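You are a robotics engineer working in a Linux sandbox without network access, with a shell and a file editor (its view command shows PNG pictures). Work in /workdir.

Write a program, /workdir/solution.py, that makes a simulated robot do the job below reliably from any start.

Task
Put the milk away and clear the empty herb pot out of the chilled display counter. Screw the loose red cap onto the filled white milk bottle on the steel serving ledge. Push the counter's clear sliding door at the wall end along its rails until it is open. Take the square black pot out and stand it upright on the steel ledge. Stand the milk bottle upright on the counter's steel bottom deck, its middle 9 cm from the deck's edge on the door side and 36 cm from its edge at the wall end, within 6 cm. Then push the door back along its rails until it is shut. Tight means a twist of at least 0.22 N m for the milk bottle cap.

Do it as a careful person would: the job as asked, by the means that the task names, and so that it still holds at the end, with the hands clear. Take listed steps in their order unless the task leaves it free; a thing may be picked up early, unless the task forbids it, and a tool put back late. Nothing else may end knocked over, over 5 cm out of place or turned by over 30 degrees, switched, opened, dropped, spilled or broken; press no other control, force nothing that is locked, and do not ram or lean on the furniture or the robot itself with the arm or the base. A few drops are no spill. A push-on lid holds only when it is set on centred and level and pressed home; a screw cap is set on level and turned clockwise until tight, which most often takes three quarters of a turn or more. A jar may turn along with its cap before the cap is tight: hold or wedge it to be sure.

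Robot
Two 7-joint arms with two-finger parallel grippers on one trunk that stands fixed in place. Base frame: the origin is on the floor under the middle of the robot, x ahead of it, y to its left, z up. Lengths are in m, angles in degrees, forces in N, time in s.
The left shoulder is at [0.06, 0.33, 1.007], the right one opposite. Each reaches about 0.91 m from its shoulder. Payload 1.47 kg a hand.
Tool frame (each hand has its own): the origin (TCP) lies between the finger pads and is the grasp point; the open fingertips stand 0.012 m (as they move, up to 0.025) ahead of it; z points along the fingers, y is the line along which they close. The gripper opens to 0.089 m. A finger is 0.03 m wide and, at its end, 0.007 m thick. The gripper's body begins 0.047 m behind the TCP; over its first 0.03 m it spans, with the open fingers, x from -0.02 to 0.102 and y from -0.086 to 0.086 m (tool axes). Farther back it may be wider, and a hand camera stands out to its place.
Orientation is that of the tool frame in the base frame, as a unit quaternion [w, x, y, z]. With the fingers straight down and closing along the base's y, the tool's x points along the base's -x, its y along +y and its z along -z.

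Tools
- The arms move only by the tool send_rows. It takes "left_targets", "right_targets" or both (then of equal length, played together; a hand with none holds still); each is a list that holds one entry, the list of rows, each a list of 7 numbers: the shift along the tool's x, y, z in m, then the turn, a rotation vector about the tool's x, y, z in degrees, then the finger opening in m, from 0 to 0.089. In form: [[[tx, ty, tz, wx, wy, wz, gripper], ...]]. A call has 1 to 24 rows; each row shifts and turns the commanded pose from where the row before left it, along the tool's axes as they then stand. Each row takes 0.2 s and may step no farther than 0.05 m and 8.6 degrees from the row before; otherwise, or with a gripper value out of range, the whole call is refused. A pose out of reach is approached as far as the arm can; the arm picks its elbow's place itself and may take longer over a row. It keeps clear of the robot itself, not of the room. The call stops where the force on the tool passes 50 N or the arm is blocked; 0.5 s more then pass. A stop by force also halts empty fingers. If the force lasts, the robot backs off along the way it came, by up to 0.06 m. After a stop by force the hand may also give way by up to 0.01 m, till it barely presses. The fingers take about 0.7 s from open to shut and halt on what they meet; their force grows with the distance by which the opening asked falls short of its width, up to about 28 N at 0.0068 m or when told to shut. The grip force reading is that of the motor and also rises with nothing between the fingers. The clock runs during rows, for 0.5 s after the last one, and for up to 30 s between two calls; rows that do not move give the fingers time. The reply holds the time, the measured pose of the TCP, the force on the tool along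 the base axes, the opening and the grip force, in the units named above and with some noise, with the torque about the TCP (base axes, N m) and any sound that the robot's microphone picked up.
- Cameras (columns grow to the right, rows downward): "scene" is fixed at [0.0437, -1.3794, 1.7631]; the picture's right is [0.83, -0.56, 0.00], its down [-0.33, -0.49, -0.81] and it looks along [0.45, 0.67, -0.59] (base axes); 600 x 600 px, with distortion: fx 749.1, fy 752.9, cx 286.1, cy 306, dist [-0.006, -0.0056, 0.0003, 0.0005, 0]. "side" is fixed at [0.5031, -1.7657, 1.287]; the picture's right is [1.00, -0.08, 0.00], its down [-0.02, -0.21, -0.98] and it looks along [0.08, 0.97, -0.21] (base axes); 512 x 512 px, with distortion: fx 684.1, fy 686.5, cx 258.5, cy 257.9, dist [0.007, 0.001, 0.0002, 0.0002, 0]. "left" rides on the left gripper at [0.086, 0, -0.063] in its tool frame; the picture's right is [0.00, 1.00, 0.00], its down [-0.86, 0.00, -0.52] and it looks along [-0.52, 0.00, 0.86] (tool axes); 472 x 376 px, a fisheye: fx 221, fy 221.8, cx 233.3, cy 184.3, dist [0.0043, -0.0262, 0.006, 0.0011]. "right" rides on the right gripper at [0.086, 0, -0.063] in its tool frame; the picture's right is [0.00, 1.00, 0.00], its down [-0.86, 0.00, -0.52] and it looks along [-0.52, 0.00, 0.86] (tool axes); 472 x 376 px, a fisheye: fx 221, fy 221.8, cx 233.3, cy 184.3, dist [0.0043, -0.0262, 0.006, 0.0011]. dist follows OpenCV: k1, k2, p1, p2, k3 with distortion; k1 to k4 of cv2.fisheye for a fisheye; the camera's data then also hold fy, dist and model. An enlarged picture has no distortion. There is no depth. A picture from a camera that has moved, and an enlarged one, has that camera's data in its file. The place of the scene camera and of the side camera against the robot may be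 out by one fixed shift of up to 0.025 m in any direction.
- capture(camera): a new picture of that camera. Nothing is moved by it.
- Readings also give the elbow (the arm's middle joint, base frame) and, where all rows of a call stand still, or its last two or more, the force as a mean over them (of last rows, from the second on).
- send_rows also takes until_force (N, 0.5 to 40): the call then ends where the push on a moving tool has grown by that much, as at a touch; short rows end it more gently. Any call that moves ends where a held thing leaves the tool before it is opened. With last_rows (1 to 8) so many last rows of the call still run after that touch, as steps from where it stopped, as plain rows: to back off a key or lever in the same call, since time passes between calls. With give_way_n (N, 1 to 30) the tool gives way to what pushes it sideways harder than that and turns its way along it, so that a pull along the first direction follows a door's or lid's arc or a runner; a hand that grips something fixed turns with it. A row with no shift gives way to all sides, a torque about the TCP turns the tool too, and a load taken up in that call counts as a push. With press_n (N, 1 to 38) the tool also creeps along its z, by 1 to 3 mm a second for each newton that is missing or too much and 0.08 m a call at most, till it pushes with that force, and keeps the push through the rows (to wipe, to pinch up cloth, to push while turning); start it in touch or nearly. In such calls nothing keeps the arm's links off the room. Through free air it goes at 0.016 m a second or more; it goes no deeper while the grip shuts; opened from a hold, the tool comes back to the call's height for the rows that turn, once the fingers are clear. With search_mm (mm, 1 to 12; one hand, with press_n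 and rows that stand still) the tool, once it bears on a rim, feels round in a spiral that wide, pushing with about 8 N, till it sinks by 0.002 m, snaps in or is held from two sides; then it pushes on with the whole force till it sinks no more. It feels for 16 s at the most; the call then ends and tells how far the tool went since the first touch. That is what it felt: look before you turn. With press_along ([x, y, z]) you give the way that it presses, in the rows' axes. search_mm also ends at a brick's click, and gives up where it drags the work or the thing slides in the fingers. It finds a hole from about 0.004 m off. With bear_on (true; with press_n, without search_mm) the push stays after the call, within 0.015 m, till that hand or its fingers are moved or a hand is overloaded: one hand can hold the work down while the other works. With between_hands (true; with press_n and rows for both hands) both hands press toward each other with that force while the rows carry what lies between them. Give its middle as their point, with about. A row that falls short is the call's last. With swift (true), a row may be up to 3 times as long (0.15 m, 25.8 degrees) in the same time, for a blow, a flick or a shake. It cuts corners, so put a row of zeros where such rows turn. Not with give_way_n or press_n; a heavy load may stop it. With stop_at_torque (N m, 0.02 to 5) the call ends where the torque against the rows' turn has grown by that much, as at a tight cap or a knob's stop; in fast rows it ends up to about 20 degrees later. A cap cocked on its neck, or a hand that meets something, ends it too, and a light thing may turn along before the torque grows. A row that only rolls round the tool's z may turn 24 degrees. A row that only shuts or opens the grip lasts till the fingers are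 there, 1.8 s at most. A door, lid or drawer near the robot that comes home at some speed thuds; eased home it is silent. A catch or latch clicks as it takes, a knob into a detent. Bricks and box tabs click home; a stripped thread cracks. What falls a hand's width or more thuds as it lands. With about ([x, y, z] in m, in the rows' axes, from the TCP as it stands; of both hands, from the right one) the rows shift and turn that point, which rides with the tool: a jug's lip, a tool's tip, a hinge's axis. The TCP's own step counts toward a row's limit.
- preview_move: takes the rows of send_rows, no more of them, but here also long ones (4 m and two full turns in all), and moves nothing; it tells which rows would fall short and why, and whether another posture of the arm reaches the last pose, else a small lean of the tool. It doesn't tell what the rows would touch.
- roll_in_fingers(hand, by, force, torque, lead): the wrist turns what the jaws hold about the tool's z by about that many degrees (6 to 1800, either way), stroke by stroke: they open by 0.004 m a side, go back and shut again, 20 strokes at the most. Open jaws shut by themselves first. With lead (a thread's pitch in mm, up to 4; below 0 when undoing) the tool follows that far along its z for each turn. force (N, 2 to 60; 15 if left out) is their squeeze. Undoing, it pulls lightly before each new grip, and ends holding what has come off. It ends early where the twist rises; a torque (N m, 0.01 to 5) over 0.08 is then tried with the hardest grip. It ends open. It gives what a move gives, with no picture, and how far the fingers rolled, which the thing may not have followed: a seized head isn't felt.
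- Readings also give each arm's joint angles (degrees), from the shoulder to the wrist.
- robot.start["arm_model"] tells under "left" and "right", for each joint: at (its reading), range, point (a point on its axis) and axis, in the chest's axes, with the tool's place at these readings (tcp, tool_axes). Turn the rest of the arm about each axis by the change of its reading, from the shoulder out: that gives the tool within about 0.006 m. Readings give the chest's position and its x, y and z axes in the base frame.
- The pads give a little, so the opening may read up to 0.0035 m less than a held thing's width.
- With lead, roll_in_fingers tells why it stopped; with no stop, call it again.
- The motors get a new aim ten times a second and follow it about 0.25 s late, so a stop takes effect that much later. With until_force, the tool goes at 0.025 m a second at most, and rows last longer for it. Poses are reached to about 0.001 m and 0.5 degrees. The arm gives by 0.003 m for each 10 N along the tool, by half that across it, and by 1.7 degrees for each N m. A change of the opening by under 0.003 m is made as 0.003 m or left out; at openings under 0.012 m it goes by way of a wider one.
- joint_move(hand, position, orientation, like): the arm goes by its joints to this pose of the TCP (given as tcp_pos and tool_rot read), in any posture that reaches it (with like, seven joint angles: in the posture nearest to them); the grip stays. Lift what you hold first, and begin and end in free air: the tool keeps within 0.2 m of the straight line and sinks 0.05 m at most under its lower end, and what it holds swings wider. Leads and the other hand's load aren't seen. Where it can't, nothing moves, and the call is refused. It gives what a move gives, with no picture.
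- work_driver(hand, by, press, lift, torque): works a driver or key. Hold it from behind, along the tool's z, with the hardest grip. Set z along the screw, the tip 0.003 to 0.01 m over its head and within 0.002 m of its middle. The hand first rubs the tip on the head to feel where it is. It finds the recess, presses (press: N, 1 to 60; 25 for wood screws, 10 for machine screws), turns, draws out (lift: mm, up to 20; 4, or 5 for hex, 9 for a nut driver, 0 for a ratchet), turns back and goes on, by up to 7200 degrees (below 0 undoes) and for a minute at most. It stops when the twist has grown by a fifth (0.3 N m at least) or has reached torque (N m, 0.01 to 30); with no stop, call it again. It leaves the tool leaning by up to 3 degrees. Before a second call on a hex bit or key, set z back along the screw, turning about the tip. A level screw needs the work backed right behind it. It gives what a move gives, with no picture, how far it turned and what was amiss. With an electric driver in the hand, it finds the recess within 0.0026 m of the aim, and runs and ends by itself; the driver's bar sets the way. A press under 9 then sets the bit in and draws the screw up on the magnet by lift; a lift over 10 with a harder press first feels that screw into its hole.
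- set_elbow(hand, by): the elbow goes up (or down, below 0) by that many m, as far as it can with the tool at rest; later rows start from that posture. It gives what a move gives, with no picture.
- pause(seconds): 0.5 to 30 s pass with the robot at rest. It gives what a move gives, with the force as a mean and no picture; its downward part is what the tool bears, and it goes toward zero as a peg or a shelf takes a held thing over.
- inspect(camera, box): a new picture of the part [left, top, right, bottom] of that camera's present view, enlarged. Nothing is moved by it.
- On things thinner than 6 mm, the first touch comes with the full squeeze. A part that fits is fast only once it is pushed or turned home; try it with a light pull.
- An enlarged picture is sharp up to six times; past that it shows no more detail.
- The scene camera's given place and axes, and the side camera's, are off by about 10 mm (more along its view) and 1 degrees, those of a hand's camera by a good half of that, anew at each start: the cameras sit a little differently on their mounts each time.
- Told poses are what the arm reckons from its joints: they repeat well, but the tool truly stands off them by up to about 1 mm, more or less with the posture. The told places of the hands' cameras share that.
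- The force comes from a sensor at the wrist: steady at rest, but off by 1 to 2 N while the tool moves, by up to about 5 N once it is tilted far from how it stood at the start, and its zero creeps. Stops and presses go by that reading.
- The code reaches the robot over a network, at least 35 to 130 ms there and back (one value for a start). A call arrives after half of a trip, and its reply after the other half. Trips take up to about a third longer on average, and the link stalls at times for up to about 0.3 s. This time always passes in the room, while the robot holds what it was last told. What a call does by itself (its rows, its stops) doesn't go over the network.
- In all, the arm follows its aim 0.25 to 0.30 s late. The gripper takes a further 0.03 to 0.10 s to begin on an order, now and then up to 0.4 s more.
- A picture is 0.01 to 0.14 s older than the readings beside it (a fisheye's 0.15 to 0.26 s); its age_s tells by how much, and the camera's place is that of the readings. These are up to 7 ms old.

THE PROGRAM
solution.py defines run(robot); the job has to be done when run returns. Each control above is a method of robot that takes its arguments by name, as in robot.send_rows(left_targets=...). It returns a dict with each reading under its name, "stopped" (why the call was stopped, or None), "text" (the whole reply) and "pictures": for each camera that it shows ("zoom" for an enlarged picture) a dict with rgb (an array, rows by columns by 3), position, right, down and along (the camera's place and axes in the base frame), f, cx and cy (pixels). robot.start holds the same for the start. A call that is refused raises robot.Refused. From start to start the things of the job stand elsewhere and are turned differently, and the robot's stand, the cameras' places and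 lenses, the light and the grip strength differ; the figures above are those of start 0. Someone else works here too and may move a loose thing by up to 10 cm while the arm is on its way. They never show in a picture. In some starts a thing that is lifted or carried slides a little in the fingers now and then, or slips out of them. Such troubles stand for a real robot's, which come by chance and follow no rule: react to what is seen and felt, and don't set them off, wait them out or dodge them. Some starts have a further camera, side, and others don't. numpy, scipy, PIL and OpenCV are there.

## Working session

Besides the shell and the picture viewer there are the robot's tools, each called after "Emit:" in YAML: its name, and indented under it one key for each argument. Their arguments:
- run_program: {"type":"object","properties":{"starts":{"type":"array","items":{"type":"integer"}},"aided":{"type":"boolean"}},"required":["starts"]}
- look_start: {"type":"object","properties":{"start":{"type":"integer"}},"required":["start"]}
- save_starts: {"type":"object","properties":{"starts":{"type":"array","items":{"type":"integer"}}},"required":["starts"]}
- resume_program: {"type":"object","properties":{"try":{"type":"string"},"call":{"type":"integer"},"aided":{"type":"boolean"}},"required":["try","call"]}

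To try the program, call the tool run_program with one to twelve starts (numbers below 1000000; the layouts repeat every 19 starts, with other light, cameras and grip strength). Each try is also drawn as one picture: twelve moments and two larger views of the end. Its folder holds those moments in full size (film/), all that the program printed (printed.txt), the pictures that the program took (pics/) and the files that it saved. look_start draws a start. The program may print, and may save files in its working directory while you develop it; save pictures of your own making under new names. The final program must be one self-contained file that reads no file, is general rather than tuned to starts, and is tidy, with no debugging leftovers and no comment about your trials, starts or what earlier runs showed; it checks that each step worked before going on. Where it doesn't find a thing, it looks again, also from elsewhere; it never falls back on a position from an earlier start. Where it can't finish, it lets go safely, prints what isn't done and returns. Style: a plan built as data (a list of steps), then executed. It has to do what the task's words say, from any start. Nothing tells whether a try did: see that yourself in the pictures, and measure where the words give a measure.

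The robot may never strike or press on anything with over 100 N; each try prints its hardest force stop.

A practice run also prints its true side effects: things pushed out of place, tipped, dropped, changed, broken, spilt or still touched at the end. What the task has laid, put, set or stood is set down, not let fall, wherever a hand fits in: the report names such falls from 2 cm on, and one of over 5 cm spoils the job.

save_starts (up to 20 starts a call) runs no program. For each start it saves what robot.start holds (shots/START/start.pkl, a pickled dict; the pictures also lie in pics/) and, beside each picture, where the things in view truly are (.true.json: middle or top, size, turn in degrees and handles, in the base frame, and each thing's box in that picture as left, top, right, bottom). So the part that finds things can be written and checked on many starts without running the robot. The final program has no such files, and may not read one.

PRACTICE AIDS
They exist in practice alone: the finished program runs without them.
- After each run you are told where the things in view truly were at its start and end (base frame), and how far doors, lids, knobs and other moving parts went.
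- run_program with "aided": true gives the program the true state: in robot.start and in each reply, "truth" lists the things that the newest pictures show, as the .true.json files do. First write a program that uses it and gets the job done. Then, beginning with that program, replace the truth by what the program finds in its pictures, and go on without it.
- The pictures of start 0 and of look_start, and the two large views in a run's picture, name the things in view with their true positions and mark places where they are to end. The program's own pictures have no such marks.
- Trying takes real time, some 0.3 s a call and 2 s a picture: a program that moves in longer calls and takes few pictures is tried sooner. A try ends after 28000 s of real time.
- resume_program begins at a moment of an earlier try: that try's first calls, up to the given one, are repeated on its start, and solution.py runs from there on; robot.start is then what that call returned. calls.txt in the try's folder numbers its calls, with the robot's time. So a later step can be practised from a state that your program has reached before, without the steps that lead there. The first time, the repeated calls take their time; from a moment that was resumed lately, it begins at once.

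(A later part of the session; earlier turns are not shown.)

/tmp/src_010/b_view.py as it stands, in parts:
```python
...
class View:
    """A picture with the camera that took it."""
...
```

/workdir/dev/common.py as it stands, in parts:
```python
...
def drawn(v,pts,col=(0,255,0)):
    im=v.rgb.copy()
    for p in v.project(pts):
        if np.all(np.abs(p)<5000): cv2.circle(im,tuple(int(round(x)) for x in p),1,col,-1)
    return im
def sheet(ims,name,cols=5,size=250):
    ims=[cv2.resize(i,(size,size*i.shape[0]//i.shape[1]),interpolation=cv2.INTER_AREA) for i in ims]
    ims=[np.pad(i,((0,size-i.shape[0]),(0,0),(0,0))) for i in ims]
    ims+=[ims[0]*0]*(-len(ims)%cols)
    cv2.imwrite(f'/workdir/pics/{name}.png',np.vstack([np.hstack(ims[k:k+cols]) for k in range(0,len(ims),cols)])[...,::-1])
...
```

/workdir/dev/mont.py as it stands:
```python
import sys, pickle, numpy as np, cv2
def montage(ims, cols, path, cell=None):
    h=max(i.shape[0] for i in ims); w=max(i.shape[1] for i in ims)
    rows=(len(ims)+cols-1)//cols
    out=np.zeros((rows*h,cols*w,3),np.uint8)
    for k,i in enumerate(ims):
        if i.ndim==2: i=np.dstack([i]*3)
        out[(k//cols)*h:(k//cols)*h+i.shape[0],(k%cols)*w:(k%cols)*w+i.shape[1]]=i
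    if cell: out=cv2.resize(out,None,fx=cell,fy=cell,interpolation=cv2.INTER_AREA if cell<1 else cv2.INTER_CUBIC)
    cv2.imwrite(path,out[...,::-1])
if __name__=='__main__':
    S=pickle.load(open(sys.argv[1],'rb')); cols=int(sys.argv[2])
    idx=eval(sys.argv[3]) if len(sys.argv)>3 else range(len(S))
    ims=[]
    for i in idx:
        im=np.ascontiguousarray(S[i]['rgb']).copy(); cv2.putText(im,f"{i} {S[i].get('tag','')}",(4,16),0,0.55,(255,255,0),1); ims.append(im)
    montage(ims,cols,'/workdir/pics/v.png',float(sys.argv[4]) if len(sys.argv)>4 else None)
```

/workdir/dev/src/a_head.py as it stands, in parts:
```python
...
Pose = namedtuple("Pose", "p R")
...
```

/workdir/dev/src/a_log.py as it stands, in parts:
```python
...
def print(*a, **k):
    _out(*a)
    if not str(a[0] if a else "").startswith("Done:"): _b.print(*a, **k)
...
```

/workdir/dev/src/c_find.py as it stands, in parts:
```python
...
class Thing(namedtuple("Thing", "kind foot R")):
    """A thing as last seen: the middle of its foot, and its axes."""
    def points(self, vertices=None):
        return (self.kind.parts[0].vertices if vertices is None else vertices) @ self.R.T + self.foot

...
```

Emit:
run_program:
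  starts: [101,102,103,104,105,106,107,108]

```text
start 101: the program ran to its end; ended at 381 s after 231 calls; force stops 0; side effects: none; picture: runs/015_start101/film.png
truly, at the start (base frame, m): milk bottle middle [0.572, -0.088, 0.825], turned -1.0 degrees; wall end sliding door middle [0.774, -0.049, 0.964], slid to 0.0 (shut 0.0, open 0.54); square herb pot middle [0.76, -0.146, 0.755], turned -101.0 degrees; steel serving ledge top [0.555, -0.363, 0.71], turned 0.0 degrees; display counter deck top [0.93, -0.363, 0.68], turned 0.0 degrees; milk bottle cap middle [0.55, -0.3, 0.718], turned 0.0 degrees
truly, at the end (base frame, m): milk bottle middle [0.804, -0.138, 0.795], turned -2.0 degrees; wall end sliding door middle [0.774, -0.049, 0.964], slid to -0.0 (shut 0.0, open 0.54); square herb pot middle [0.555, 0.16, 0.785], turned -101.0 degrees; steel serving ledge top [0.555, -0.363, 0.71], turned 0.0 degrees; display counter deck top [0.93, -0.363, 0.68], turned 0.0 degrees; plastic tub middle [0.656, 0.665, 1.022], turned 62.0 degrees
truly, parts that move: wall end sliding door slides from 0 (shut) to 540 (open) mm: 0 at the start, 0 to 539.5 on the way, -0 at the end; aisle end sliding door slides from 0 (shut) to 540 (open) mm: 0 at the start, 0 to 0 on the way, 0 at the end; swing stopper turns from 0 (shut) to 125 (open) degrees: 116.4 at the start, 116.4 to 116.4 on the way, 116.4 at the end; swing stopper turns from 0 (shut) to 125 (open) degrees: 116.4 at the start, 116.4 to 116.4 on the way, 116.4 at the end; swing stopper turns from 0 (shut) to 125 (open) degrees: 120.4 at the start, 120.4 to 120.4 on the way, 120.4 at the end

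start 102: the program ran to its end; ended at 420 s after 246 calls; force stops 0; side effects: none; picture: runs/015_start102/film.png
truly, at the start (base frame, m): milk bottle middle [0.623, -0.154, 0.825], turned -58.0 degrees; wall end sliding door middle [0.824, -0.049, 0.964], slid to 0.0 (shut 0.0, open 0.54); square herb pot middle [0.803, 0.204, 0.755], turned 148.0 degrees; steel serving ledge top [0.605, -0.363, 0.71], turned 0.0 degrees; display counter deck top [0.98, -0.363, 0.68], turned 0.0 degrees
truly, at the end (base frame, m): milk bottle middle [0.853, -0.13, 0.795], turned -48.0 degrees; wall end sliding door middle [0.824, -0.049, 0.964], slid to -0.0 (shut 0.0, open 0.54); square herb pot middle [0.606, 0.167, 0.785], turned 148.0 degrees; steel serving ledge top [0.605, -0.363, 0.71], turned 0.0 degrees; display counter deck top [0.98, -0.363, 0.68], turned 0.0 degrees
truly, parts that move: wall end sliding door slides from 0 (shut) to 540 (open) mm: 0 at the start, 0 to 539.5 on the way, -0 at the end; aisle end sliding door slides from 0 (shut) to 540 (open) mm: 0 at the start, 0 to 0 on the way, 0 at the end; swing stopper turns from 0 (shut) to 125 (open) degrees: 116.4 at the start, 116.4 to 116.4 on the way, 116.4 at the end; swing stopper turns from 0 (shut) to 125 (open) degrees: 115.4 at the start, 115.4 to 115.4 on the way, 115.4 at the end; swing stopper turns from 0 (shut) to 125 (open) degrees: 116.4 at the start, 116.4 to 116.4 on the way, 116.4 at the end

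start 103: the program ran to its end; ended at 410 s after 246 calls; force stops 0; side effects: none; picture: runs/015_start103/film.png
truly, at the start (base frame, m): milk bottle middle [0.575, -0.098, 0.825], turned 110.0 degrees; wall end sliding door middle [0.774, 0.001, 0.964], slid to 0.0 (shut 0.0, open 0.54); square herb pot middle [0.869, 0.021, 0.755], turned -141.0 degrees; steel serving ledge top [0.555, -0.312, 0.71], turned 0.0 degrees; display counter deck top [0.93, -0.312, 0.68], turned 0.0 degrees
truly, at the end (base frame, m): milk bottle middle [0.804, -0.083, 0.795], turned 110.0 degrees; wall end sliding door middle [0.774, 0.001, 0.964], slid to -0.0 (shut 0.0, open 0.54); square herb pot middle [0.557, 0.211, 0.785], turned -136.0 degrees; steel serving ledge top [0.555, -0.312, 0.71], turned 0.0 degrees; display counter deck top [0.93, -0.312, 0.68], turned 0.0 degrees
truly, parts that move: wall end sliding door slides from 0 (shut) to 540 (open) mm: 0 at the start, 0 to 539.5 on the way, -0 at the end; aisle end sliding door slides from 0 (shut) to 540 (open) mm: 0 at the start, 0 to 0 on the way, 0 at the end; counter power switch turns from -10 (shut) to 10 (open) degrees: 10 at the start, 10 to 10 on the way, 10 at the end; counter light switch turns from -10 (shut) to 10 (open) degrees: 10 at the start, 10 to 10 on the way, 10 at the end; swing stopper turns from 0 (shut) to 125 (open) degrees: 116.4 at the start, 116.4 to 116.4 on the way, 116.4 at the end; swing stopper turns from 0 (shut) to 125 (open) degrees: 116.4 at the start, 116.4 to 116.4 on the way, 116.4 at the end; swing stopper turns from 0 (shut) to 125 (open) degrees: 115.4 at the start, 115.4 to 115.4 on the way, 115.4 at the end; swing stopper turns from 0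 (shut) to 125 (open) degrees: 120.4 at the start, 120.4 to 120.4 on the way, 120.4 at the end

start 104: the program ran to its end; ended at 102 s after 89 calls; force stops 0; side effects: milk/cap tipped; picture: runs/015_start104/film.png
truly, at the start (base frame, m): milk bottle middle [0.57, 0.023, 0.825], turned -150.0 degrees; wall end sliding door middle [0.774, 0.051, 0.964], slid to 0.0 (shut 0.0, open 0.54); square herb pot middle [0.768, -0.095, 0.755], turned -159.0 degrees; steel serving ledge top [0.555, -0.263, 0.71], turned 0.0 degrees; display counter deck top [0.93, -0.263, 0.68], turned 0.0 degrees
truly, at the end (base frame, m): milk bottle middle [0.57, 0.023, 0.825], turned -150.0 degrees; wall end sliding door middle [0.774, 0.051, 0.964], slid to 0.0 (shut 0.0, open 0.54); square herb pot middle [0.768, -0.095, 0.755], turned -159.0 degrees; steel serving ledge top [0.555, -0.263, 0.71], turned 0.0 degrees; display counter deck top [0.93, -0.263, 0.68], turned 0.0 degrees
truly, parts that move: wall end sliding door slides from 0 (shut) to 540 (open) mm: 0 at the start, 0 to 0 on the way, 0 at the end; aisle end sliding door slides from 0 (shut) to 540 (open) mm: 0 at the start, 0 to 0 on the way, 0 at the end
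Trouble: the cap does not stay in the fingers.
Trouble: there is no way to get at the cap.
Trouble: there is no way to get at the cap.
Trouble: there is no way to get at the cap.
Trouble: there is no way to get at the cap.
Not done: screw the cap onto the milk bottle; see that the capped bottle stands; push the door open; stand the herb pot on the ledge; stand the milk on the deck; push the door shut; see that the pot still stands on the ledge; take the hands clear

start 105: the program ran to its end; ended at 522 s after 355 calls; force stops 0; side effects: none; picture: runs/015_start105/film.png
truly, at the start (base frame, m): milk bottle middle [0.535, -0.099, 0.825], turned 152.0 degrees; wall end sliding door middle [0.774, 0.051, 0.964], slid to 0.0 (shut 0.0, open 0.54); square herb pot middle [0.839, 0.171, 0.755], turned -69.0 degrees; steel serving ledge top [0.555, -0.263, 0.71], turned 0.0 degrees; display counter deck top [0.93, -0.263, 0.68], turned 0.0 degrees
truly, at the end (base frame, m): milk bottle middle [0.537, -0.099, 0.825], turned 153.0 degrees; wall end sliding door middle [0.774, -0.488, 0.964], slid to 0.5395 (shut 0.0, open 0.54); square herb pot middle [0.558, 0.264, 0.785], turned -52.0 degrees; steel serving ledge top [0.555, -0.263, 0.71], turned 0.0 degrees; display counter deck top [0.93, -0.263, 0.68], turned 0.0 degrees; milk bottle cap middle [0.537, -0.099, 0.935], turned 90.0 degrees
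truly, parts that move: wall end sliding door slides from 0 (shut) to 540 (open) mm: 0 at the start, 0 to 539.5 on the way, 539.5 at the end; aisle end sliding door slides from 0 (shut) to 540 (open) mm: 0 at the start, 0 to 0 on the way, 0 at the end; swing stopper turns from 0 (shut) to 125 (open) degrees: 116.4 at the start, 116.4 to 116.4 on the way, 116.4 at the end; swing stopper turns from 0 (shut) to 125 (open) degrees: 115.4 at the start, 115.4 to 115.4 on the way, 115.4 at the end; swing stopper turns from 0 (shut) to 125 (open) degrees: 120.4 at the start, 120.4 to 120.4 on the way, 120.4 at the end
Trouble: the bottle cannot be gripped.
Trouble: the bottle cannot be gripped.
Trouble: the bottle cannot be gripped.
Trouble: the bottle cannot be gripped.
Trouble: the bottle cannot be gripped.
Not done: stand the milk on the deck; push the door shut; see that the pot still stands on the ledge; take the hands clear

start 106: the program ran to its end; ended at 627 s after 474 calls; force stops 0; side effects: none; picture: runs/015_start106/film.png
truly, at the start (base frame, m): milk bottle middle [0.545, -0.125, 0.825], turned -17.0 degrees; wall end sliding door middle [0.774, -0.049, 0.964], slid to 0.0 (shut 0.0, open 0.54); square herb pot middle [0.818, -0.129, 0.755], turned 66.0 degrees; steel serving ledge top [0.555, -0.363, 0.71], turned 0.0 degrees; display counter deck top [0.93, -0.363, 0.68], turned 0.0 degrees; milk bottle cap middle [0.55, -0.3, 0.718], turned 0.0 degrees
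truly, at the end (base frame, m): milk bottle middle [0.544, -0.125, 0.825], turned -17.0 degrees; wall end sliding door middle [0.774, -0.588, 0.964], slid to 0.5395 (shut 0.0, open 0.54); square herb pot middle [0.818, -0.129, 0.755], turned 66.0 degrees; steel serving ledge top [0.555, -0.363, 0.71], turned 0.0 degrees; display counter deck top [0.93, -0.363, 0.68], turned 0.0 degrees; milk bottle cap middle [0.544, -0.125, 0.935], turned 90.0 degrees; plastic tub middle [0.656, 0.665, 1.022], turned 62.0 degrees
truly, parts that move: wall end sliding door slides from 0 (shut) to 540 (open) mm: 0 at the start, 0 to 539.5 on the way, 539.5 at the end; aisle end sliding door slides from 0 (shut) to 540 (open) mm: 0 at the start, 0 to 0 on the way, 0 at the end; swing stopper turns from 0 (shut) to 125 (open) degrees: 116.4 at the start, 116.4 to 116.4 on the way, 116.4 at the end; swing stopper turns from 0 (shut) to 125 (open) degrees: 115.4 at the start, 115.4 to 115.4 on the way, 115.4 at the end; swing stopper turns from 0 (shut) to 125 (open) degrees: 120.4 at the start, 120.4 to 120.4 on the way, 120.4 at the end
Trouble: the bottle cannot be gripped.
Trouble: the bottle cannot be gripped.
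Trouble: the bottle cannot be gripped.
Trouble: the bottle cannot be gripped.
Trouble: the bottle cannot be gripped.
Not done: stand the herb pot on the ledge; stand the milk on the deck; push the door shut; see that the pot still stands on the ledge; take the hands clear

start 107: the program ran to its end; ended at 416 s after 277 calls; force stops 0; side effects: black pot tipped; picture: runs/015_start107/film.png
truly, at the start (base frame, m): milk bottle middle [0.523, -0.098, 0.825], turned 7.0 degrees; wall end sliding door middle [0.774, 0.051, 0.964], slid to 0.0 (shut 0.0, open 0.54); square herb pot middle [0.774, 0.129, 0.755], turned -18.0 degrees; steel serving ledge top [0.555, -0.263, 0.71], turned 0.0 degrees; display counter deck top [0.93, -0.263, 0.68], turned 0.0 degrees; milk bottle cap middle [0.55, -0.2, 0.718], turned 0.0 degrees
truly, at the end (base frame, m): milk bottle middle [0.523, -0.098, 0.825], turned 7.0 degrees; wall end sliding door middle [0.774, -0.488, 0.964], slid to 0.5395 (shut 0.0, open 0.54); square herb pot middle [0.77, 0.118, 0.712], turned 21.0 degrees; steel serving ledge top [0.555, -0.263, 0.71], turned 0.0 degrees; display counter deck top [0.93, -0.263, 0.68], turned 0.0 degrees; milk bottle cap middle [0.523, -0.098, 0.935], turned 89.0 degrees
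truly, parts that move: wall end sliding door slides from 0 (shut) to 540 (open) mm: 0 at the start, 0 to 539.5 on the way, 539.5 at the end; aisle end sliding door slides from 0 (shut) to 540 (open) mm: 0 at the start, 0 to 0 on the way, 0 at the end; swing stopper turns from 0 (shut) to 125 (open) degrees: 116.4 at the start, 116.4 to 116.4 on the way, 116.4 at the end; swing stopper turns from 0 (shut) to 125 (open) degrees: 115.4 at the start, 115.4 to 115.4 on the way, 115.4 at the end; swing stopper turns from 0 (shut) to 125 (open) degrees: 120.4 at the start, 120.4 to 120.4 on the way, 120.4 at the end; swing stopper turns from 0 (shut) to 125 (open) degrees: 116.4 at the start, 116.4 to 116.4 on the way, 116.4 at the end
Trouble: the pot is not to be seen.
Trouble: there is no way to get at the pot.
Trouble: there is no way to get at the pot.
Trouble: there is no way to get at the pot.
Trouble: there is no way to get at the pot.
Not done: stand the herb pot on the ledge; stand the milk on the deck; push the door shut; see that the pot still stands on the ledge; take the hands clear

start 108: the program ran to its end; ended at 420 s after 274 calls; force stops 0; side effects: none; picture: runs/015_start108/film.png
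truly, at the start (base frame, m): milk bottle middle [0.538, 0.238, 0.825], turned -157.0 degrees; wall end sliding door middle [0.582, 0.513, 0.964], slid to 0.0 (shut 0.0, open 0.54); square herb pot middle [0.685, 0.597, 0.755], turned -48.0 degrees; steel serving ledge top [0.649, 0.136, 0.71], turned 45.0 degrees; display counter deck top [0.914, 0.401, 0.68], turned 45.0 degrees; small flatbread sandwich middle [0.693, 0.654, 0.954]; steel sandwich tray middle [0.674, 0.776, 0.947], turned 48.0 degrees
truly, at the end (base frame, m): milk bottle middle [0.661, 0.476, 0.795], turned 145.0 degrees; wall end sliding door middle [0.582, 0.513, 0.964], slid to -0.0 (shut 0.0, open 0.54); square herb pot middle [0.701, 0.077, 0.785], turned -110.0 degrees; steel serving ledge top [0.649, 0.136, 0.71], turned 45.0 degrees; display counter deck top [0.914, 0.401, 0.68], turned 45.0 degrees; milk bottle cap middle [0.661, 0.476, 0.905], turned 76.0 degrees
truly, parts that move: wall end sliding door slides from 0 (shut) to 540 (open) mm: 0 at the start, 0 to 539.5 on the way, -0 at the end; aisle end sliding door slides from 0 (shut) to 540 (open) mm: 0 at the start, 0 to 0 on the way, 0 at the end; swing stopper turns from 0 (shut) to 125 (open) degrees: 116.4 at the start, 116.4 to 116.4 on the way, 116.4 at the end; swing stopper turns from 0 (shut) to 125 (open) degrees: 115.4 at the start, 115.4 to 115.4 on the way, 115.4 at the end; swing stopper turns from 0 (shut) to 125 (open) degrees: 120.4 at the start, 120.4 to 120.4 on the way, 120.4 at the end
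```

```bash
cd /workdir/runs; grep -n -B7 -A14 "does not stay" 015_start104/log.txt | cut -c1-190; echo; n=$(grep -n "cannot be gripped" 015_start105/log.txt | head -1 | cut -d: -f1); sed -n "$((n-9)),$((n))p" 015_start105/log.txt | cut -c1-190; echo; n=$(grep -n "cannot be gripped" 015_start106/log.txt | head -1 | cut -d: -f1); sed -n "$((n-9)),$((n))p" 015_start106/log.txt | cut -c1-190
```

```text
54-   # sight right cap 0.77 [ 0.0602 -0.5756  0.7187] yaw 0 tilt 0 
55-     63.6 r send_ n9 until_f=4.5 p[0.5491 -0.2027 0.7366] F[0.6 0.3 -0.2] T[-0.03 0.08 -0.01] w0.0660 q[49 35 -35 118 34 37 -148] 
56-     65.4 r send_ n3  p[0.5492 -0.2027 0.737] F[0.4 0.3 -0.3] T[-0.05 0.05 0.0] w0.0416 q[50 35 -35 118 34 36 -148] 
57-     67.3 r send_ n6  p[0.5493 -0.2023 0.8276] F[0.1 -0.1 -0.5] T[0.02 0.01 0.0] w0.0416 q[56 24 -44 118 23 46 -141] 
58-     69.1 r send_ n6  p[0.5489 -0.2021 0.9195] F[0.3 0.2 -0.6] T[-0.04 0.05 0.01] w0.0416 q[62 14 -50 113 13 58 -134] 
59-     71.0 r send_ n6  p[0.5493 -0.2026 1.0102] F[0.0 0.6 -0.3] T[-0.08 0.0 0.0] w0.0416 q[62 8 -50 103 7 72 -130] 
60-     72.8 r send_ n7  p[0.5596 -0.0901 1.0094] F[0.2 0.0 -0.5] T[0.0 0.03 -0.01] w0.0132 q[64 21 -46 90 15 76 -124] heard: thud | row 7 (right hand): the held thing left the tool
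61:Trouble: the cap does not stay in the fingers.
62-     74.7 r send_ n3  p[0.5597 -0.0899 1.0091] F[0.4 0.1 -0.6] T[-0.01 0.05 0.0] w0.0888 q[64 21 -46 90 15 76 -124] 
63-     76.3 r send_ n5  p[0.5591 -0.0902 1.0845] F[-0.1 -0.1 -0.5] T[0.02 -0.02 0.0] w0.0888 q[60 21 -45 77 14 88 -123] 
64-     77.6 r send_ n3  p[0.5599 -0.0882 1.1232] F[0.3 0.2 0.2] T[-0.02 0.04 -0.01] w0.0888 q[56 23 -44 67 16 96 -123] 
65-     79.4 r joint n0  p[0.5601 -0.1225 1.0208] F[-0.1 0.1 -0.3] T[-0.02 -0.04 0.01] w0.0888 q[55 9 -32 100 -3 66 -128] off-like 3 
66-     80.9 r joint n0  p[0.4767 -0.0899 0.9244] F[0.4 0.1 -0.3] T[-0.01 0.03 -0.01] w0.0888 q[60 -4 -27 134 -20 36 -132] off-like 0 
67-     81.9 r send_ n2  p[0.4767 -0.0898 0.9229] F[0.1 0.2 0.0] T[-0.03 -0.01 -0.01] w0.0888 q[60 -4 -27 134 -20 37 -133] 
68-   # sight right cap 0.0 [ 0.0704 -0.4634  0.718 ] yaw 0 tilt 0 
69-   # spot cap [1.37 0.57 0.49 0.48]
70-   # spot cap []
71-   # sight right cap 0.64 [ 0.112  -0.404   0.7182] yaw 0 tilt 0 
72-   # hollow 0.35
73-   # spot lying cap [1.18 0.76 0.75 0.72]
74-   # spot lying cap []
75-   # sight right cap 0.71 [ 0.093  -0.4094  0.731 ] yaw -128 tilt 90 

     274.7 l send_ n6  p[0.3757 -0.0983 0.9081] F[0.6 1.0 -0.1] T[-0.04 -0.02 -0.17] w0.0887 q[75 20 3 128 -95 76 148] 
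   # sight left bottle 0.61 [ 0.0495 -0.4707  0.8251] yaw 0 tilt 0 
   # pick bottle left heading 0 dip 10 clearance 0.103 cost 0.01 [62, 40, -5, 111, -112, 63, 154]
     276.8 l send_ n2  p[0.3767 -0.097 0.909] F[0.5 1.1 -0.2] T[-0.05 -0.04 -0.18] w0.0887 q[75 20 3 128 -96 76 147] 
   # sight left bottle 0.98 [ 0.043  -0.4709  0.8233] yaw 0 tilt 0 
     281.9 l send_ n21 until_f=4.5 p[0.4573 -0.0978 0.8436] F[0.4 0.7 0.1] T[-0.04 0.02 -0.12] w0.0887 q[68 33 -1 120 -106 70 154] 
   # sight left bottle 0.9 [ 0.072  -0.4679  0.8226] yaw 0 tilt 0 
     283.8 l send_ n6  p[0.3759 -0.0972 0.9092] F[0.6 1.1 -0.1] T[-0.04 -0.01 -0.19] w0.0887 q[74 20 4 128 -96 76 147] 
   # sight left bottle 0.61 [ 0.0499 -0.4709  0.8251] yaw 0 tilt 0 
Trouble: the bottle cannot be gripped.

     269.7 r send_ n23 until_f=4.5 p[0.4934 -0.0618 0.8415] F[-0.9 0.1 -1.1] T[-0.14 -0.14 0.17] w0.0888 q[74 44 -18 105 -60 83 145] 
   # sight right bottle 0.51 [ 0.0553 -0.3921  0.8247] yaw 0 tilt 1 
   # spot bottle [0.42 0.4  0.33]
   # spot bottle []
   # sight right bottle 0.47 [ 0.1139 -0.4915  0.826 ] yaw 0 tilt 0 
   # sight right bottle 0.4 [ 0.1377 -0.4596  0.826 ] yaw 0 tilt 0 
   # sight right bottle 0.51 [ 0.0556 -0.3933  0.8248] yaw 0 tilt 0 
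     273.1 r send_ n7  p[0.4371 0.0063 0.9093] F[-0.9 -0.3 -0.8] T[-0.11 -0.14 0.2] w0.0888 q[81 40 -16 97 -56 96 138] 
   # sight right bottle 0.96 [ 0.0531 -0.3905  0.8267] yaw 0 tilt 1 
Trouble: the bottle cannot be gripped.
```

```bash
cd /workdir/runs; grep -A48 "# pick pot" 015_start107/log.txt | head -52 | sed 's/ q\[[^]]*\]//' | cut -c1-170
```

```text
   # pick pot left heading -19 dip 35 clearance 0.046 cost 0.45 [33, 58, -35, 92, -42, -33, 59]
     175.2 l joint n0  p[0.6513 0.1709 0.9534] F[0.0 -0.8 0.3] T[0.09 0.03 0.11] w0.0888 off-like 4 
   # sight left pot 0.9 [ 0.2866 -0.2442  0.755 ] yaw -16 tilt 0 
     178.6 l send_ n13 until_f=4.5 p[0.6866 0.1585 0.9011] F[0.1 -1.1 0.1] T[0.11 0.03 0.13] w0.0888 
     181.6 l send_ n12 until_f=4.5 p[0.7207 0.1471 0.8537] F[0.1 -1.3 -0.1] T[0.11 0.0 0.17] w0.0888 
   # sight left pot 0.72 [ 0.2858 -0.2459  0.755 ] yaw -10 tilt 0 
     185.6 l send_ n15 until_f=4.5 p[0.7732 0.127 0.812] F[0.0 -1.0 0.1] T[0.09 0.02 0.13] w0.0888 
     187.2 l send_ n3  p[0.7737 0.1273 0.8122] F[0.1 -1.1 0.2] T[0.09 0.0 0.16] w0.0677 
   # carry pot to [ 0.065 -0.11   0.71 ] clearance 0.035 cost 0.65 [87, 29, -122, 144, -88, -67, 64]
     189.3 l send_ n2  p[0.7733 0.1267 0.8218] F[0.2 -1.1 -1.2] T[0.11 0.03 0.13] w0.0677 
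   # marks [273, 211] 0.92/0.92 d-0 a0
   # HELD pot at [ 0.285 -0.247  0.69 ]
     191.7 l send_ n6  p[0.7183 0.1234 0.8439] F[-0.2 -1.2 -1.0] T[0.1 0.05 0.14] w0.0681 
   # marks [273, 211] 0.28/0.20 d33 a-26
   # SLID pot at [ 0.23  -0.25   0.712]
   # carry pot to [ 0.25  -0.241  0.68 ] clearance 0.035 cost 0.67 [89, 52, -49, 140, 48, -52, 23]
     194.5 l send_ n7  p[0.7178 0.1238 0.9254] F[-0.2 -0.8 -1.2] T[0.08 0.04 0.1] w0.0681 
   # marks [325, 204] 0.84/0.84 d-1 a0
   # HELD pot at [ 0.206 -0.241  0.76 ]
     197.2 l send_ n7  p[0.6818 0.1374 0.9247] F[0.7 -1.2 -1.0] T[0.08 0.16 0.15] w0.0681 
   # marks [325, 204] 0.67/0.67 d-0 a0
   # HELD pot at [ 0.207 -0.241  0.763]
     199.7 l send_ n6  p[0.7227 0.1324 0.9246] F[0.5 -1.3 -0.6] T[0.03 0.23 0.21] w0.0681 
   # marks [325, 204] 0.68/0.68 d-0 a0
   # HELD pot at [ 0.249 -0.24   0.763]
     202.4 l send_ n7  p[0.724 0.1305 0.8522] F[0.5 -1.5 -0.8] T[0.03 0.2 0.24] w0.0681 
   # marks [325, 204] 0.66/0.66 d-0 a0
   # HELD pot at [ 0.251 -0.242  0.69 ]
     206.1 l send_ n12 until_f=4.0 p[0.7236 0.1314 0.8319] F[-0.2 -1.4 1.5] T[0.07 0.13 0.24] w0.0681 
     207.5 l send_ n3  p[0.7232 0.1316 0.8303] F[0.3 -1.4 0.6] T[0.03 0.12 0.23] w0.0888 
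     209.1 l send_ n5  p[0.6493 0.1274 0.8527] F[0.3 -1.2 0.4] T[0.04 0.08 0.21] w0.0888 
     210.8 l send_ n6  p[0.5703 0.1213 0.9171] F[0.1 -1.4 0.6] T[0.04 0.11 0.23] w0.0888 
   # sight left pot 0.23 [ 0.2333 -0.2631  0.755 ] yaw 21 tilt 0 
   # spot pot []
   # spot pot [0.66 0.28]
   # sight left pot 0.31 [ 0.2126 -0.2661  0.755 ] yaw -13 tilt 0 
   # sight left pot 0.26 [ 0.2287 -0.2625  0.755 ] yaw 2 tilt 0 
     214.3 l joint n0  p[0.5717 0.1624 0.9292] F[-0.3 -1.2 0.2] T[0.08 0.03 0.18] w0.0888 off-like 1 
     215.9 l joint n0  p[0.5512 0.1323 0.9601] F[-0.3 -0.9 0.0] T[0.09 -0.02 0.12] w0.0888 off-like 2 
     216.9 l send_ n2  p[0.5504 0.1327 0.9599] F[-0.3 -0.9 -0.1] T[0.1 -0.03 0.12] w0.0888 
   # sight left pot 0.32 [ 0.2445 -0.262   0.755 ] yaw -4 tilt 0 
   # spot pot []
   # spot pot [0.97 0.73 0.39 0.26]
   # sight left pot 0.38 [ 0.2303 -0.2626  0.755 ] yaw 0 tilt 0 
   # sight left pot 0.37 [ 0.2305 -0.2629  0.755 ] yaw -2 tilt 0 
   # sight left pot 0.17 [ 0.5526 -0.067   0.755 ] yaw 9 tilt 0 
     220.7 l joint n0  p[0.6307 0.1036 0.9599] F[0.0 -1.6 0.6] T[0.16 0.07 0.19] w0.0888 off-like 3 
   # sight left pot 0.2 [ 0.2662 -0.25    0.755 ] yaw 9 tilt 0 
   # spot pot []
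```

```bash
cd /workdir/dev; cat >> common.py <<'EOF'
def V(d):
    v=View.__new__(View); v.__dict__.update(d); v.rgb=cv2.imdecode(v.rgb,1); v.told=Pose(*v.told); return v
def TH(t): return Thing(globals()[t[0]],t[1],t[2])
def records(pattern,name):
    out=[]
    for f in sorted(glob.glob(f'/workdir/runs/{pattern}/{name}.pkl')):
        with open(f,'rb') as h:
            while True:
                try: s=pickle.load(h)
                except EOFError: break
                s['view']=V(s['view']); s['run']=f.split('/')[-2]
                for k in ('guess','found'):
                    if k in s: s[k]=TH(s[k])
                if 'tool' in s: s['tool']=Pose(*s['tool'])
                out.append(s)
    return out
def allpts(t): return np.vstack([t.points(p.vertices) for p in t.kind.parts])
def bright(im): return (255*(im/255.)**0.6).astype(np.uint8)
EOF
cat > t28.py <<'EOF'
from common import *
ims=[bright(h['view'].rgb) for h in records('015_start107','held')[:4]]
for r in ('105','106'):
    S=records('015_start'+r,'sights'); S=S[-2:] if r=='105' else [S[-5],S[-1]]
    ims+=[drawn(s['view'],s['found'].points()) for s in S]
S=[s for s in records('015_start104','sights')][-8:]
print([(round(s['share'],2),round(s['found'].tilt)) for s in S])
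ims+=[drawn(s['view'],s['found'].points()) for s in S[-4:]]
sheet(ims,'v',4,300)
EOF
python t28.py; sed -n 76,82p ../runs/015_start104/log.txt | cut -c1-150
```

```text
[(np.float64(0.51), 0), (np.float64(0.79), 90), (np.float64(0.5), 180), (np.float64(0.49), 0), (np.float64(0.7), 90), (np.float64(0.5), 180), (np.float64(0.51), 0), (np.float64(0.8), 90)]
   # hollow 0.04
   # fallen [None, np.float32(0.94), np.float32(0.75)]
Trouble: there is no way to get at the cap.
     85.6 r joint n0  p[0.4564 -0.062 0.9065] F[0.2 -0.1 0.3] T[0.01 0.03 0.01] w0.0888 q[60 -4 -21 138 -39 31 -108] off-like 4 
     86.7 r joint n0  p[0.4721 -0.0304 0.8978] F[0.1 0.2 -0.1] T[-0.02 -0.02 -0.02] w0.0888 q[60 2 -20 135 -48 26 -100] off-like 0 
     87.7 r send_ n2  p[0.4703 -0.0306 0.8977] F[0.1 -0.2 -0.1] T[0.02 -0.02 0.01] w0.0888 q[60 2 -20 136 -50 26 -98] 
   # sight right cap 0.5 [ 0.1097 -0.4047  0.7181] yaw 180 tilt 180 
```

View /workdir/pics/v.png

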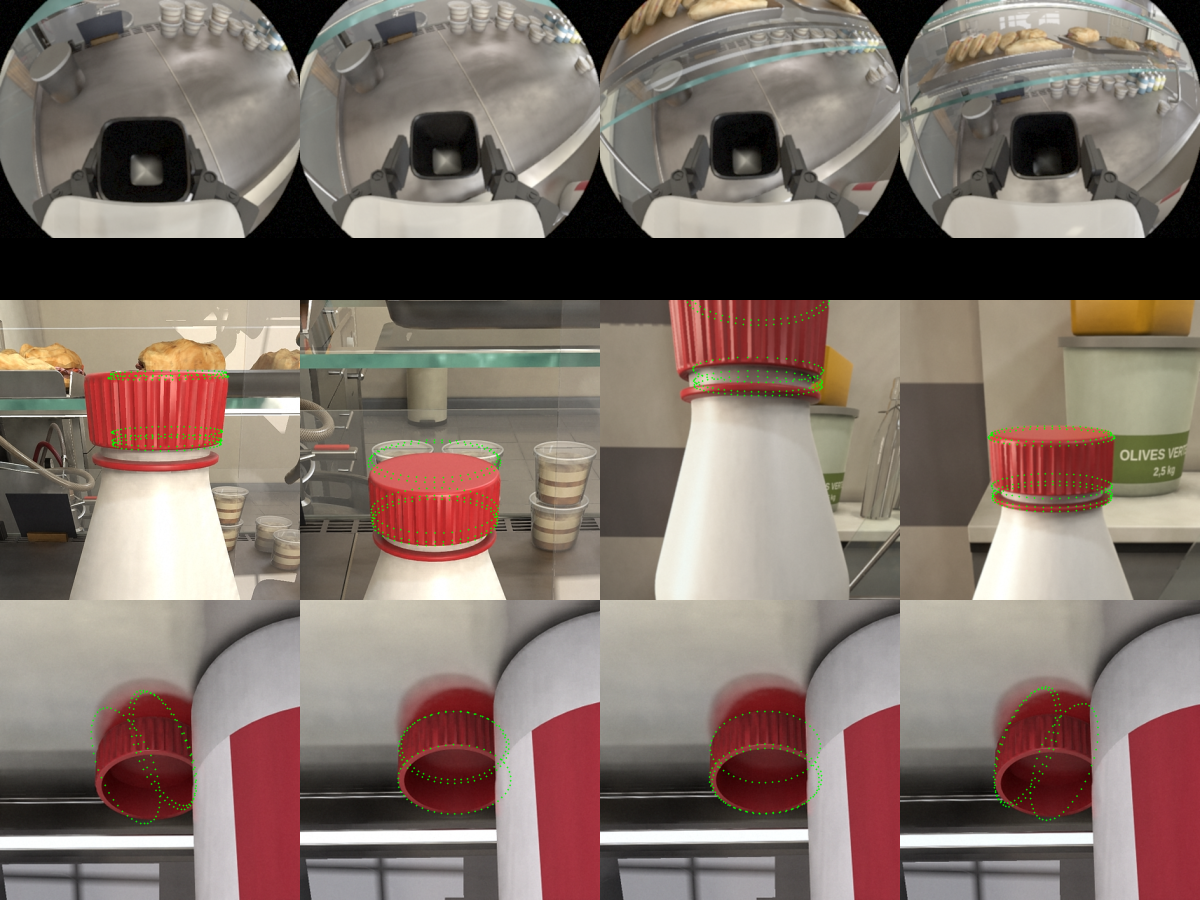

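```bash
cd /workdir; wc -l dev/src/*.py; cat dev/src/a_head.py dev/src/a_log.py dev/src/b_view.py
```

```text
  125 dev/src/a_head.py
   45 dev/src/a_log.py
   70 dev/src/b_view.py
  415 dev/src/c_find.py
   49 dev/src/d_arm.py
  175 dev/src/e_room.py
   84 dev/src/f_plan.py
  115 dev/src/g_body.py
  195 dev/src/h_routes.py
  357 dev/src/i_job.py
  285 dev/src/j_steps.py
 1915 total
"""Cap the milk, take the herb pot out of the display counter and put the milk in.

The job is the list PLAN at the end of this file. Everything is located with the
two hand cameras, and every arm motion is first tried on a model of the arms and
the counter. Lengths are in metres; named angles are in degrees.
"""
import copy
import itertools
import math
from collections import namedtuple

import cv2
import numpy as np
from scipy.ndimage import map_coordinates, maximum_filter
from scipy.optimize import least_squares, minimize
from scipy.sparse.csgraph import dijkstra
from scipy.spatial.transform import Rotation

HANDS = ("left", "right")
OTHER = {"left": "right", "right": "left"}
UP = np.array([0.0, 0.0, 1.0])
WIDE_OPEN = 0.089

# The counter's build, in its own frame: the origin lies on the floor under the
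# ledge's front corner at the wall end, x runs into the counter, y toward the wall.
LEDGE_TOP, LEDGE_DEPTH, LEDGE_LENGTH, LEDGE_MIDDLE = 0.71, 0.14, 1.27, 0.065
RAIL_TOP, RAIL_BACK = 0.728, 0.17
DECK_TOP, DECK_FRONT, DECK_END = 0.68, 0.22, -0.045
SHELF_EDGES = ((0.320, 0.931), (0.396, 1.070))
DOOR_SLANT, DOOR_TRAVEL = 26.6, 0.54
DOOR_OUT = np.array([-math.cos(math.radians(DOOR_SLANT)), 0.0, math.sin(math.radians(DOOR_SLANT))])
DOOR_UP = np.array([DOOR_OUT[2], 0.0, -DOOR_OUT[0]])
DOOR_MIDDLE, DOOR_HALF_WIDTH = np.array([0.284, -0.322, 0.964]), 0.32
HANDLE_SHUT, HANDLE_THICKNESS = np.array([0.236, -0.055, 0.941]), 0.011
MILK_GOAL = np.array([DECK_FRONT + 0.09, DECK_END - 0.36])

# The loose things; heights count from a thing's foot.
CAP_RADIUS, CAP_HEIGHT = 0.021, 0.016
BOTTLE_RADIUS, BOTTLE_HEIGHT = 0.039, 0.23
COLLAR_RADIUS, COLLAR_HEIGHT = 0.021, 0.2147
SEATED_CAP_FOOT, TIGHT_CAP_FOOT = 0.2217, 0.218
POT_HEIGHT, POT_HALF_TOP, POT_HALF_FOOT, POT_WALL, POT_CORNER = 0.15, 0.034, 0.0295, 0.0032, 0.015


class Trouble(Exception):
    """A step cannot be finished."""


# --------------------------------------------------------------------------- geometry

Pose = namedtuple("Pose", "p R")


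def unit(v):
    return np.asarray(v, float) / np.linalg.norm(v, axis=-1, keepdims=True)


def turn(vector):
    return Rotation.from_rotvec(vector).as_matrix()


def turn_vector(R):
    return Rotation.from_matrix(R).as_rotvec()


def heading_of(direction):
    return math.degrees(math.atan2(direction[1], direction[0]))


def wrapped(angle, period=360):
    return (angle + period / 2) % period - period / 2


def spin(angle):
    return turn(math.radians(angle) * UP)


def aim(heading, pitch, camera_up=True):
    """Tool axes for fingers that point along a heading, dip by pitch and close level."""
    a, b = math.radians(heading), math.radians(pitch)
    z = np.array([math.cos(a) * math.cos(b), math.sin(a) * math.cos(b), -math.sin(b)])
    y = np.array([math.sin(a), -math.cos(a), 0.0]) * (1 if camera_up else -1)
    return np.column_stack([np.cross(y, z), y, z])


def shifted(pose, by):
    return Pose(pose.p + by, pose.R)


def backed(pose, distance):
    return Pose(pose.p - distance * pose.R[:, 2], pose.R)


def steps(low, high, step):
    return np.arange(low, high + step / 2, step)


def at_height(point, z):
    return np.array([point[0], point[1], z])


def between(a, b, shares):
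    """Poses at these shares of the way from a to b."""
    swing = turn_vector(a.R.T @ b.R)
    return [Pose(a.p + share * (b.p - a.p), a.R @ turn(share * swing)) for share in shares]


def apart(a, b):
    """Distance and angle between two poses."""
    return np.linalg.norm(b.p - a.p), math.degrees(np.linalg.norm(turn_vector(a.R.T @ b.R)))


class Frame:
    """An upright frame: where it stands on the floor and how it is turned."""

    def __init__(self, x, y, yaw):
        self.origin, self.yaw, self.R = np.array([x, y, 0.0]), float(yaw), spin(yaw)

    def to_base(self, local):
        return np.asarray(local, float) @ self.R.T + self.origin

    def to_local(self, points):
        return (np.asarray(points, float) - self.origin) @ self.R


import builtins as _b, re as _re
TRUTH = {}
TOFILE = True
_NAMES = {"cap": "milk bottle cap", "bottle": "milk bottle", "pot": "square herb pot"}
def _out(*a):
    if TOFILE:
        with open("log.txt", "a") as f: _b.print(*a, file=f)
def print(*a, **k):
    _out(*a)
    if not str(a[0] if a else "").startswith("Done:"): _b.print(*a, **k)
def LOG(*a):
    if a: _out("   #", *a)
def TRACE(body, control, arguments, reply):
    for t in reply.get("truth", []) or []:
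        old = TRUTH.get(t["name"])
        if old and t["name"] in _NAMES.values() and np.linalg.norm(np.subtract(old["centre"], t["centre"])) > 0.008:
            LOG("TRUE", t["name"], old["centre"], "->", t["centre"], "t", reply["time"])
        TRUTH[t["name"]] = t
    if control in ("capture", "inspect"): return
    hand = arguments.get("hand") or ("left" if "left_targets" in arguments else "right")
    opts = " ".join("%s=%s" % (k[:7], np.round(v, 2)) for k, v in arguments.items() if not k.endswith("targets") and k not in ("hand", "position", "orientation", "like"))
    n = len(arguments[hand + "_targets"][0]) if hand + "_targets" in arguments else 0
    q = np.array(reply[hand + "_joint angles"])
    more = " off-like %d" % np.abs(q - arguments["like"]).max() if "like" in arguments else ""
    odd = " | ".join(l for l in reply["text"].split("\n") if not l.startswith(("left", "right", "chest", "time")))
    odd = _re.sub(r"; the commanded pose[^|]*", "", odd).replace("the force on the tool changed by as much as was asked", "TOUCH").replace("the torque grew by the amount asked", "TORQUE").replace("stopped in ", "")
    line = "     %.1f %s %s n%d %s p%s F%s T%s w%.4f q%s%s %s" % (reply["time"], hand[0], control[:5], n, opts, reply[hand + "_tcp_pos"], reply[hand + "_ft_force"], reply[hand + "_ft_torque"], reply[hand + "_width"], q.round().astype(int).tolist(), more, odd[:260])
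    _out(line.replace(", ", " "))
def CHECK(thing):
    t = TRUTH.get(_NAMES[thing.kind.name])
    return "" if t is None else "err %s true tilt %s" % (np.round((thing.middle - t["centre"])[:2] * 1000, 1), t["tilt"])
def _packed(view):
    d = dict(view.__dict__); d["rgb"] = cv2.imencode(".png", d["rgb"])[1]; d["told"] = tuple(d["told"]); return d
def _plain(thing):
    return ([k for k in ("CAP", "OPEN_BOTTLE", "CAPPED_BOTTLE", "POT") if globals()[k] is thing.kind][0], thing.foot, thing.R)
def KEEP(view, guess, thing, share):
    import pickle
    with open("sights.pkl", "ab") as f: pickle.dump(dict(view=_packed(view), guess=_plain(guess), found=_plain(thing), share=share, true=TRUTH.get(_NAMES[thing.kind.name])), f)
    return ()
def HELD(job, hand, view, thing):
    import pickle
    before = job.held(hand); tool = job.body.pose(hand); t = TRUTH.get(_NAMES[before.kind.name])
    with open("held.pkl", "ab") as f: pickle.dump(dict(view=_packed(view), name=before.kind.name, tool=tuple(tool), true=t, guess=_plain(before), force=job.body.force(hand), torque=job.body.torque(hand), width=job.body.width(hand)), f)
    return ("SLID" if thing else "HELD", before.kind.name, "at", np.round(job.room.counter.to_local(before.place), 3),
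            *(() if t is None else ("true off", np.round((t["centre"] - before.middle) * 1000).astype(int), "tilt", t["tilt"])))
# --------------------------------------------------------------------------- pictures

def values_at(image, pixels):
    return map_coordinates(image, [pixels[..., 1], pixels[..., 0]], order=1, mode="nearest")


class View:
    """A picture with the camera that took it."""

    def __init__(self, picture, hand=None):
        self.rgb, self.hand = np.asarray(picture["rgb"]), hand
        self.told = Pose(np.asarray(picture["position"], float),
                         np.column_stack([picture[k] for k in ("right", "down", "along")]))
        self.p, self.R = self.told
        self.focal = np.array([picture["f"], picture.get("fy", picture["f"])])
        self.centre = np.array([picture["cx"], picture["cy"]])
        self.fisheye = picture.get("model") == "fisheye"
        self.dist = picture["dist"] if self.fisheye else None
        self.size = np.array(self.rgb.shape[1::-1])

    def mounted(self, mount):
        """This view with its camera shifted and turned on its mount."""
        view = copy.copy(self)
        view.p, view.R = self.told.p + self.told.R @ mount[:3], self.told.R @ turn(mount[3:])
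        return view

    def _bend(self, angle):
        k, a2 = self.dist, angle * angle
        return 1 + a2 * (k[0] + a2 * (k[1] + a2 * (k[2] + a2 * k[3])))

    def project(self, points):
        q = (np.asarray(points, float) - self.p) @ self.R
        side = np.hypot(q[..., 0], q[..., 1]) + 1e-9
        angle = np.minimum(np.arctan2(side, q[..., 2]), 1.5)
        radius = angle * self._bend(angle) if self.fisheye else np.tan(angle)
        return q[..., :2] * (radius / side)[..., None] * self.focal + self.centre

    def scale(self, point):
        """The size of a pixel at the point."""
        return np.linalg.norm(point - self.p) / self.focal[0]

    def shows(self, pixels):
        """Which pixels lie in the picture and are not hidden by the open gripper."""
        inside = np.all((pixels > 2) & (pixels < self.size - 3), -1)
        if not self.fisheye:
            return inside
        u, v = np.moveaxis((pixels - self.centre) / self.focal, -1, 0)
        fingers = (v > 0.12) & (np.abs(u) > 0.36) & (np.abs(u) < 0.55 + 0.8 * v)
        return inside & (np.hypot(u, v) < 1.03) & (v < 0.56) & ~fingers

    def sample(self, image, points):
        """An image's values where the points fall, and whether they show."""
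        pixels = self.project(points)
        return values_at(image, pixels), self.shows(pixels)

    def colours(self, blur=0.7):
        return np.moveaxis(cv2.GaussianBlur(self.rgb.astype(np.float32), (0, 0), blur), -1, 0)

    def brightness(self, blur=0.7):
        return np.log(self.colours(blur).mean(0) + 12)

    def redness(self, blur=0.7):
        r, g, b = self.colours(blur)
        return (r - np.maximum(g, b)) / (r + np.maximum(g, b) + 20)

    def greenness(self, blur=0.7):
        r, g, b = self.colours(blur)
        return (g - r) / (g + r + 20)
```

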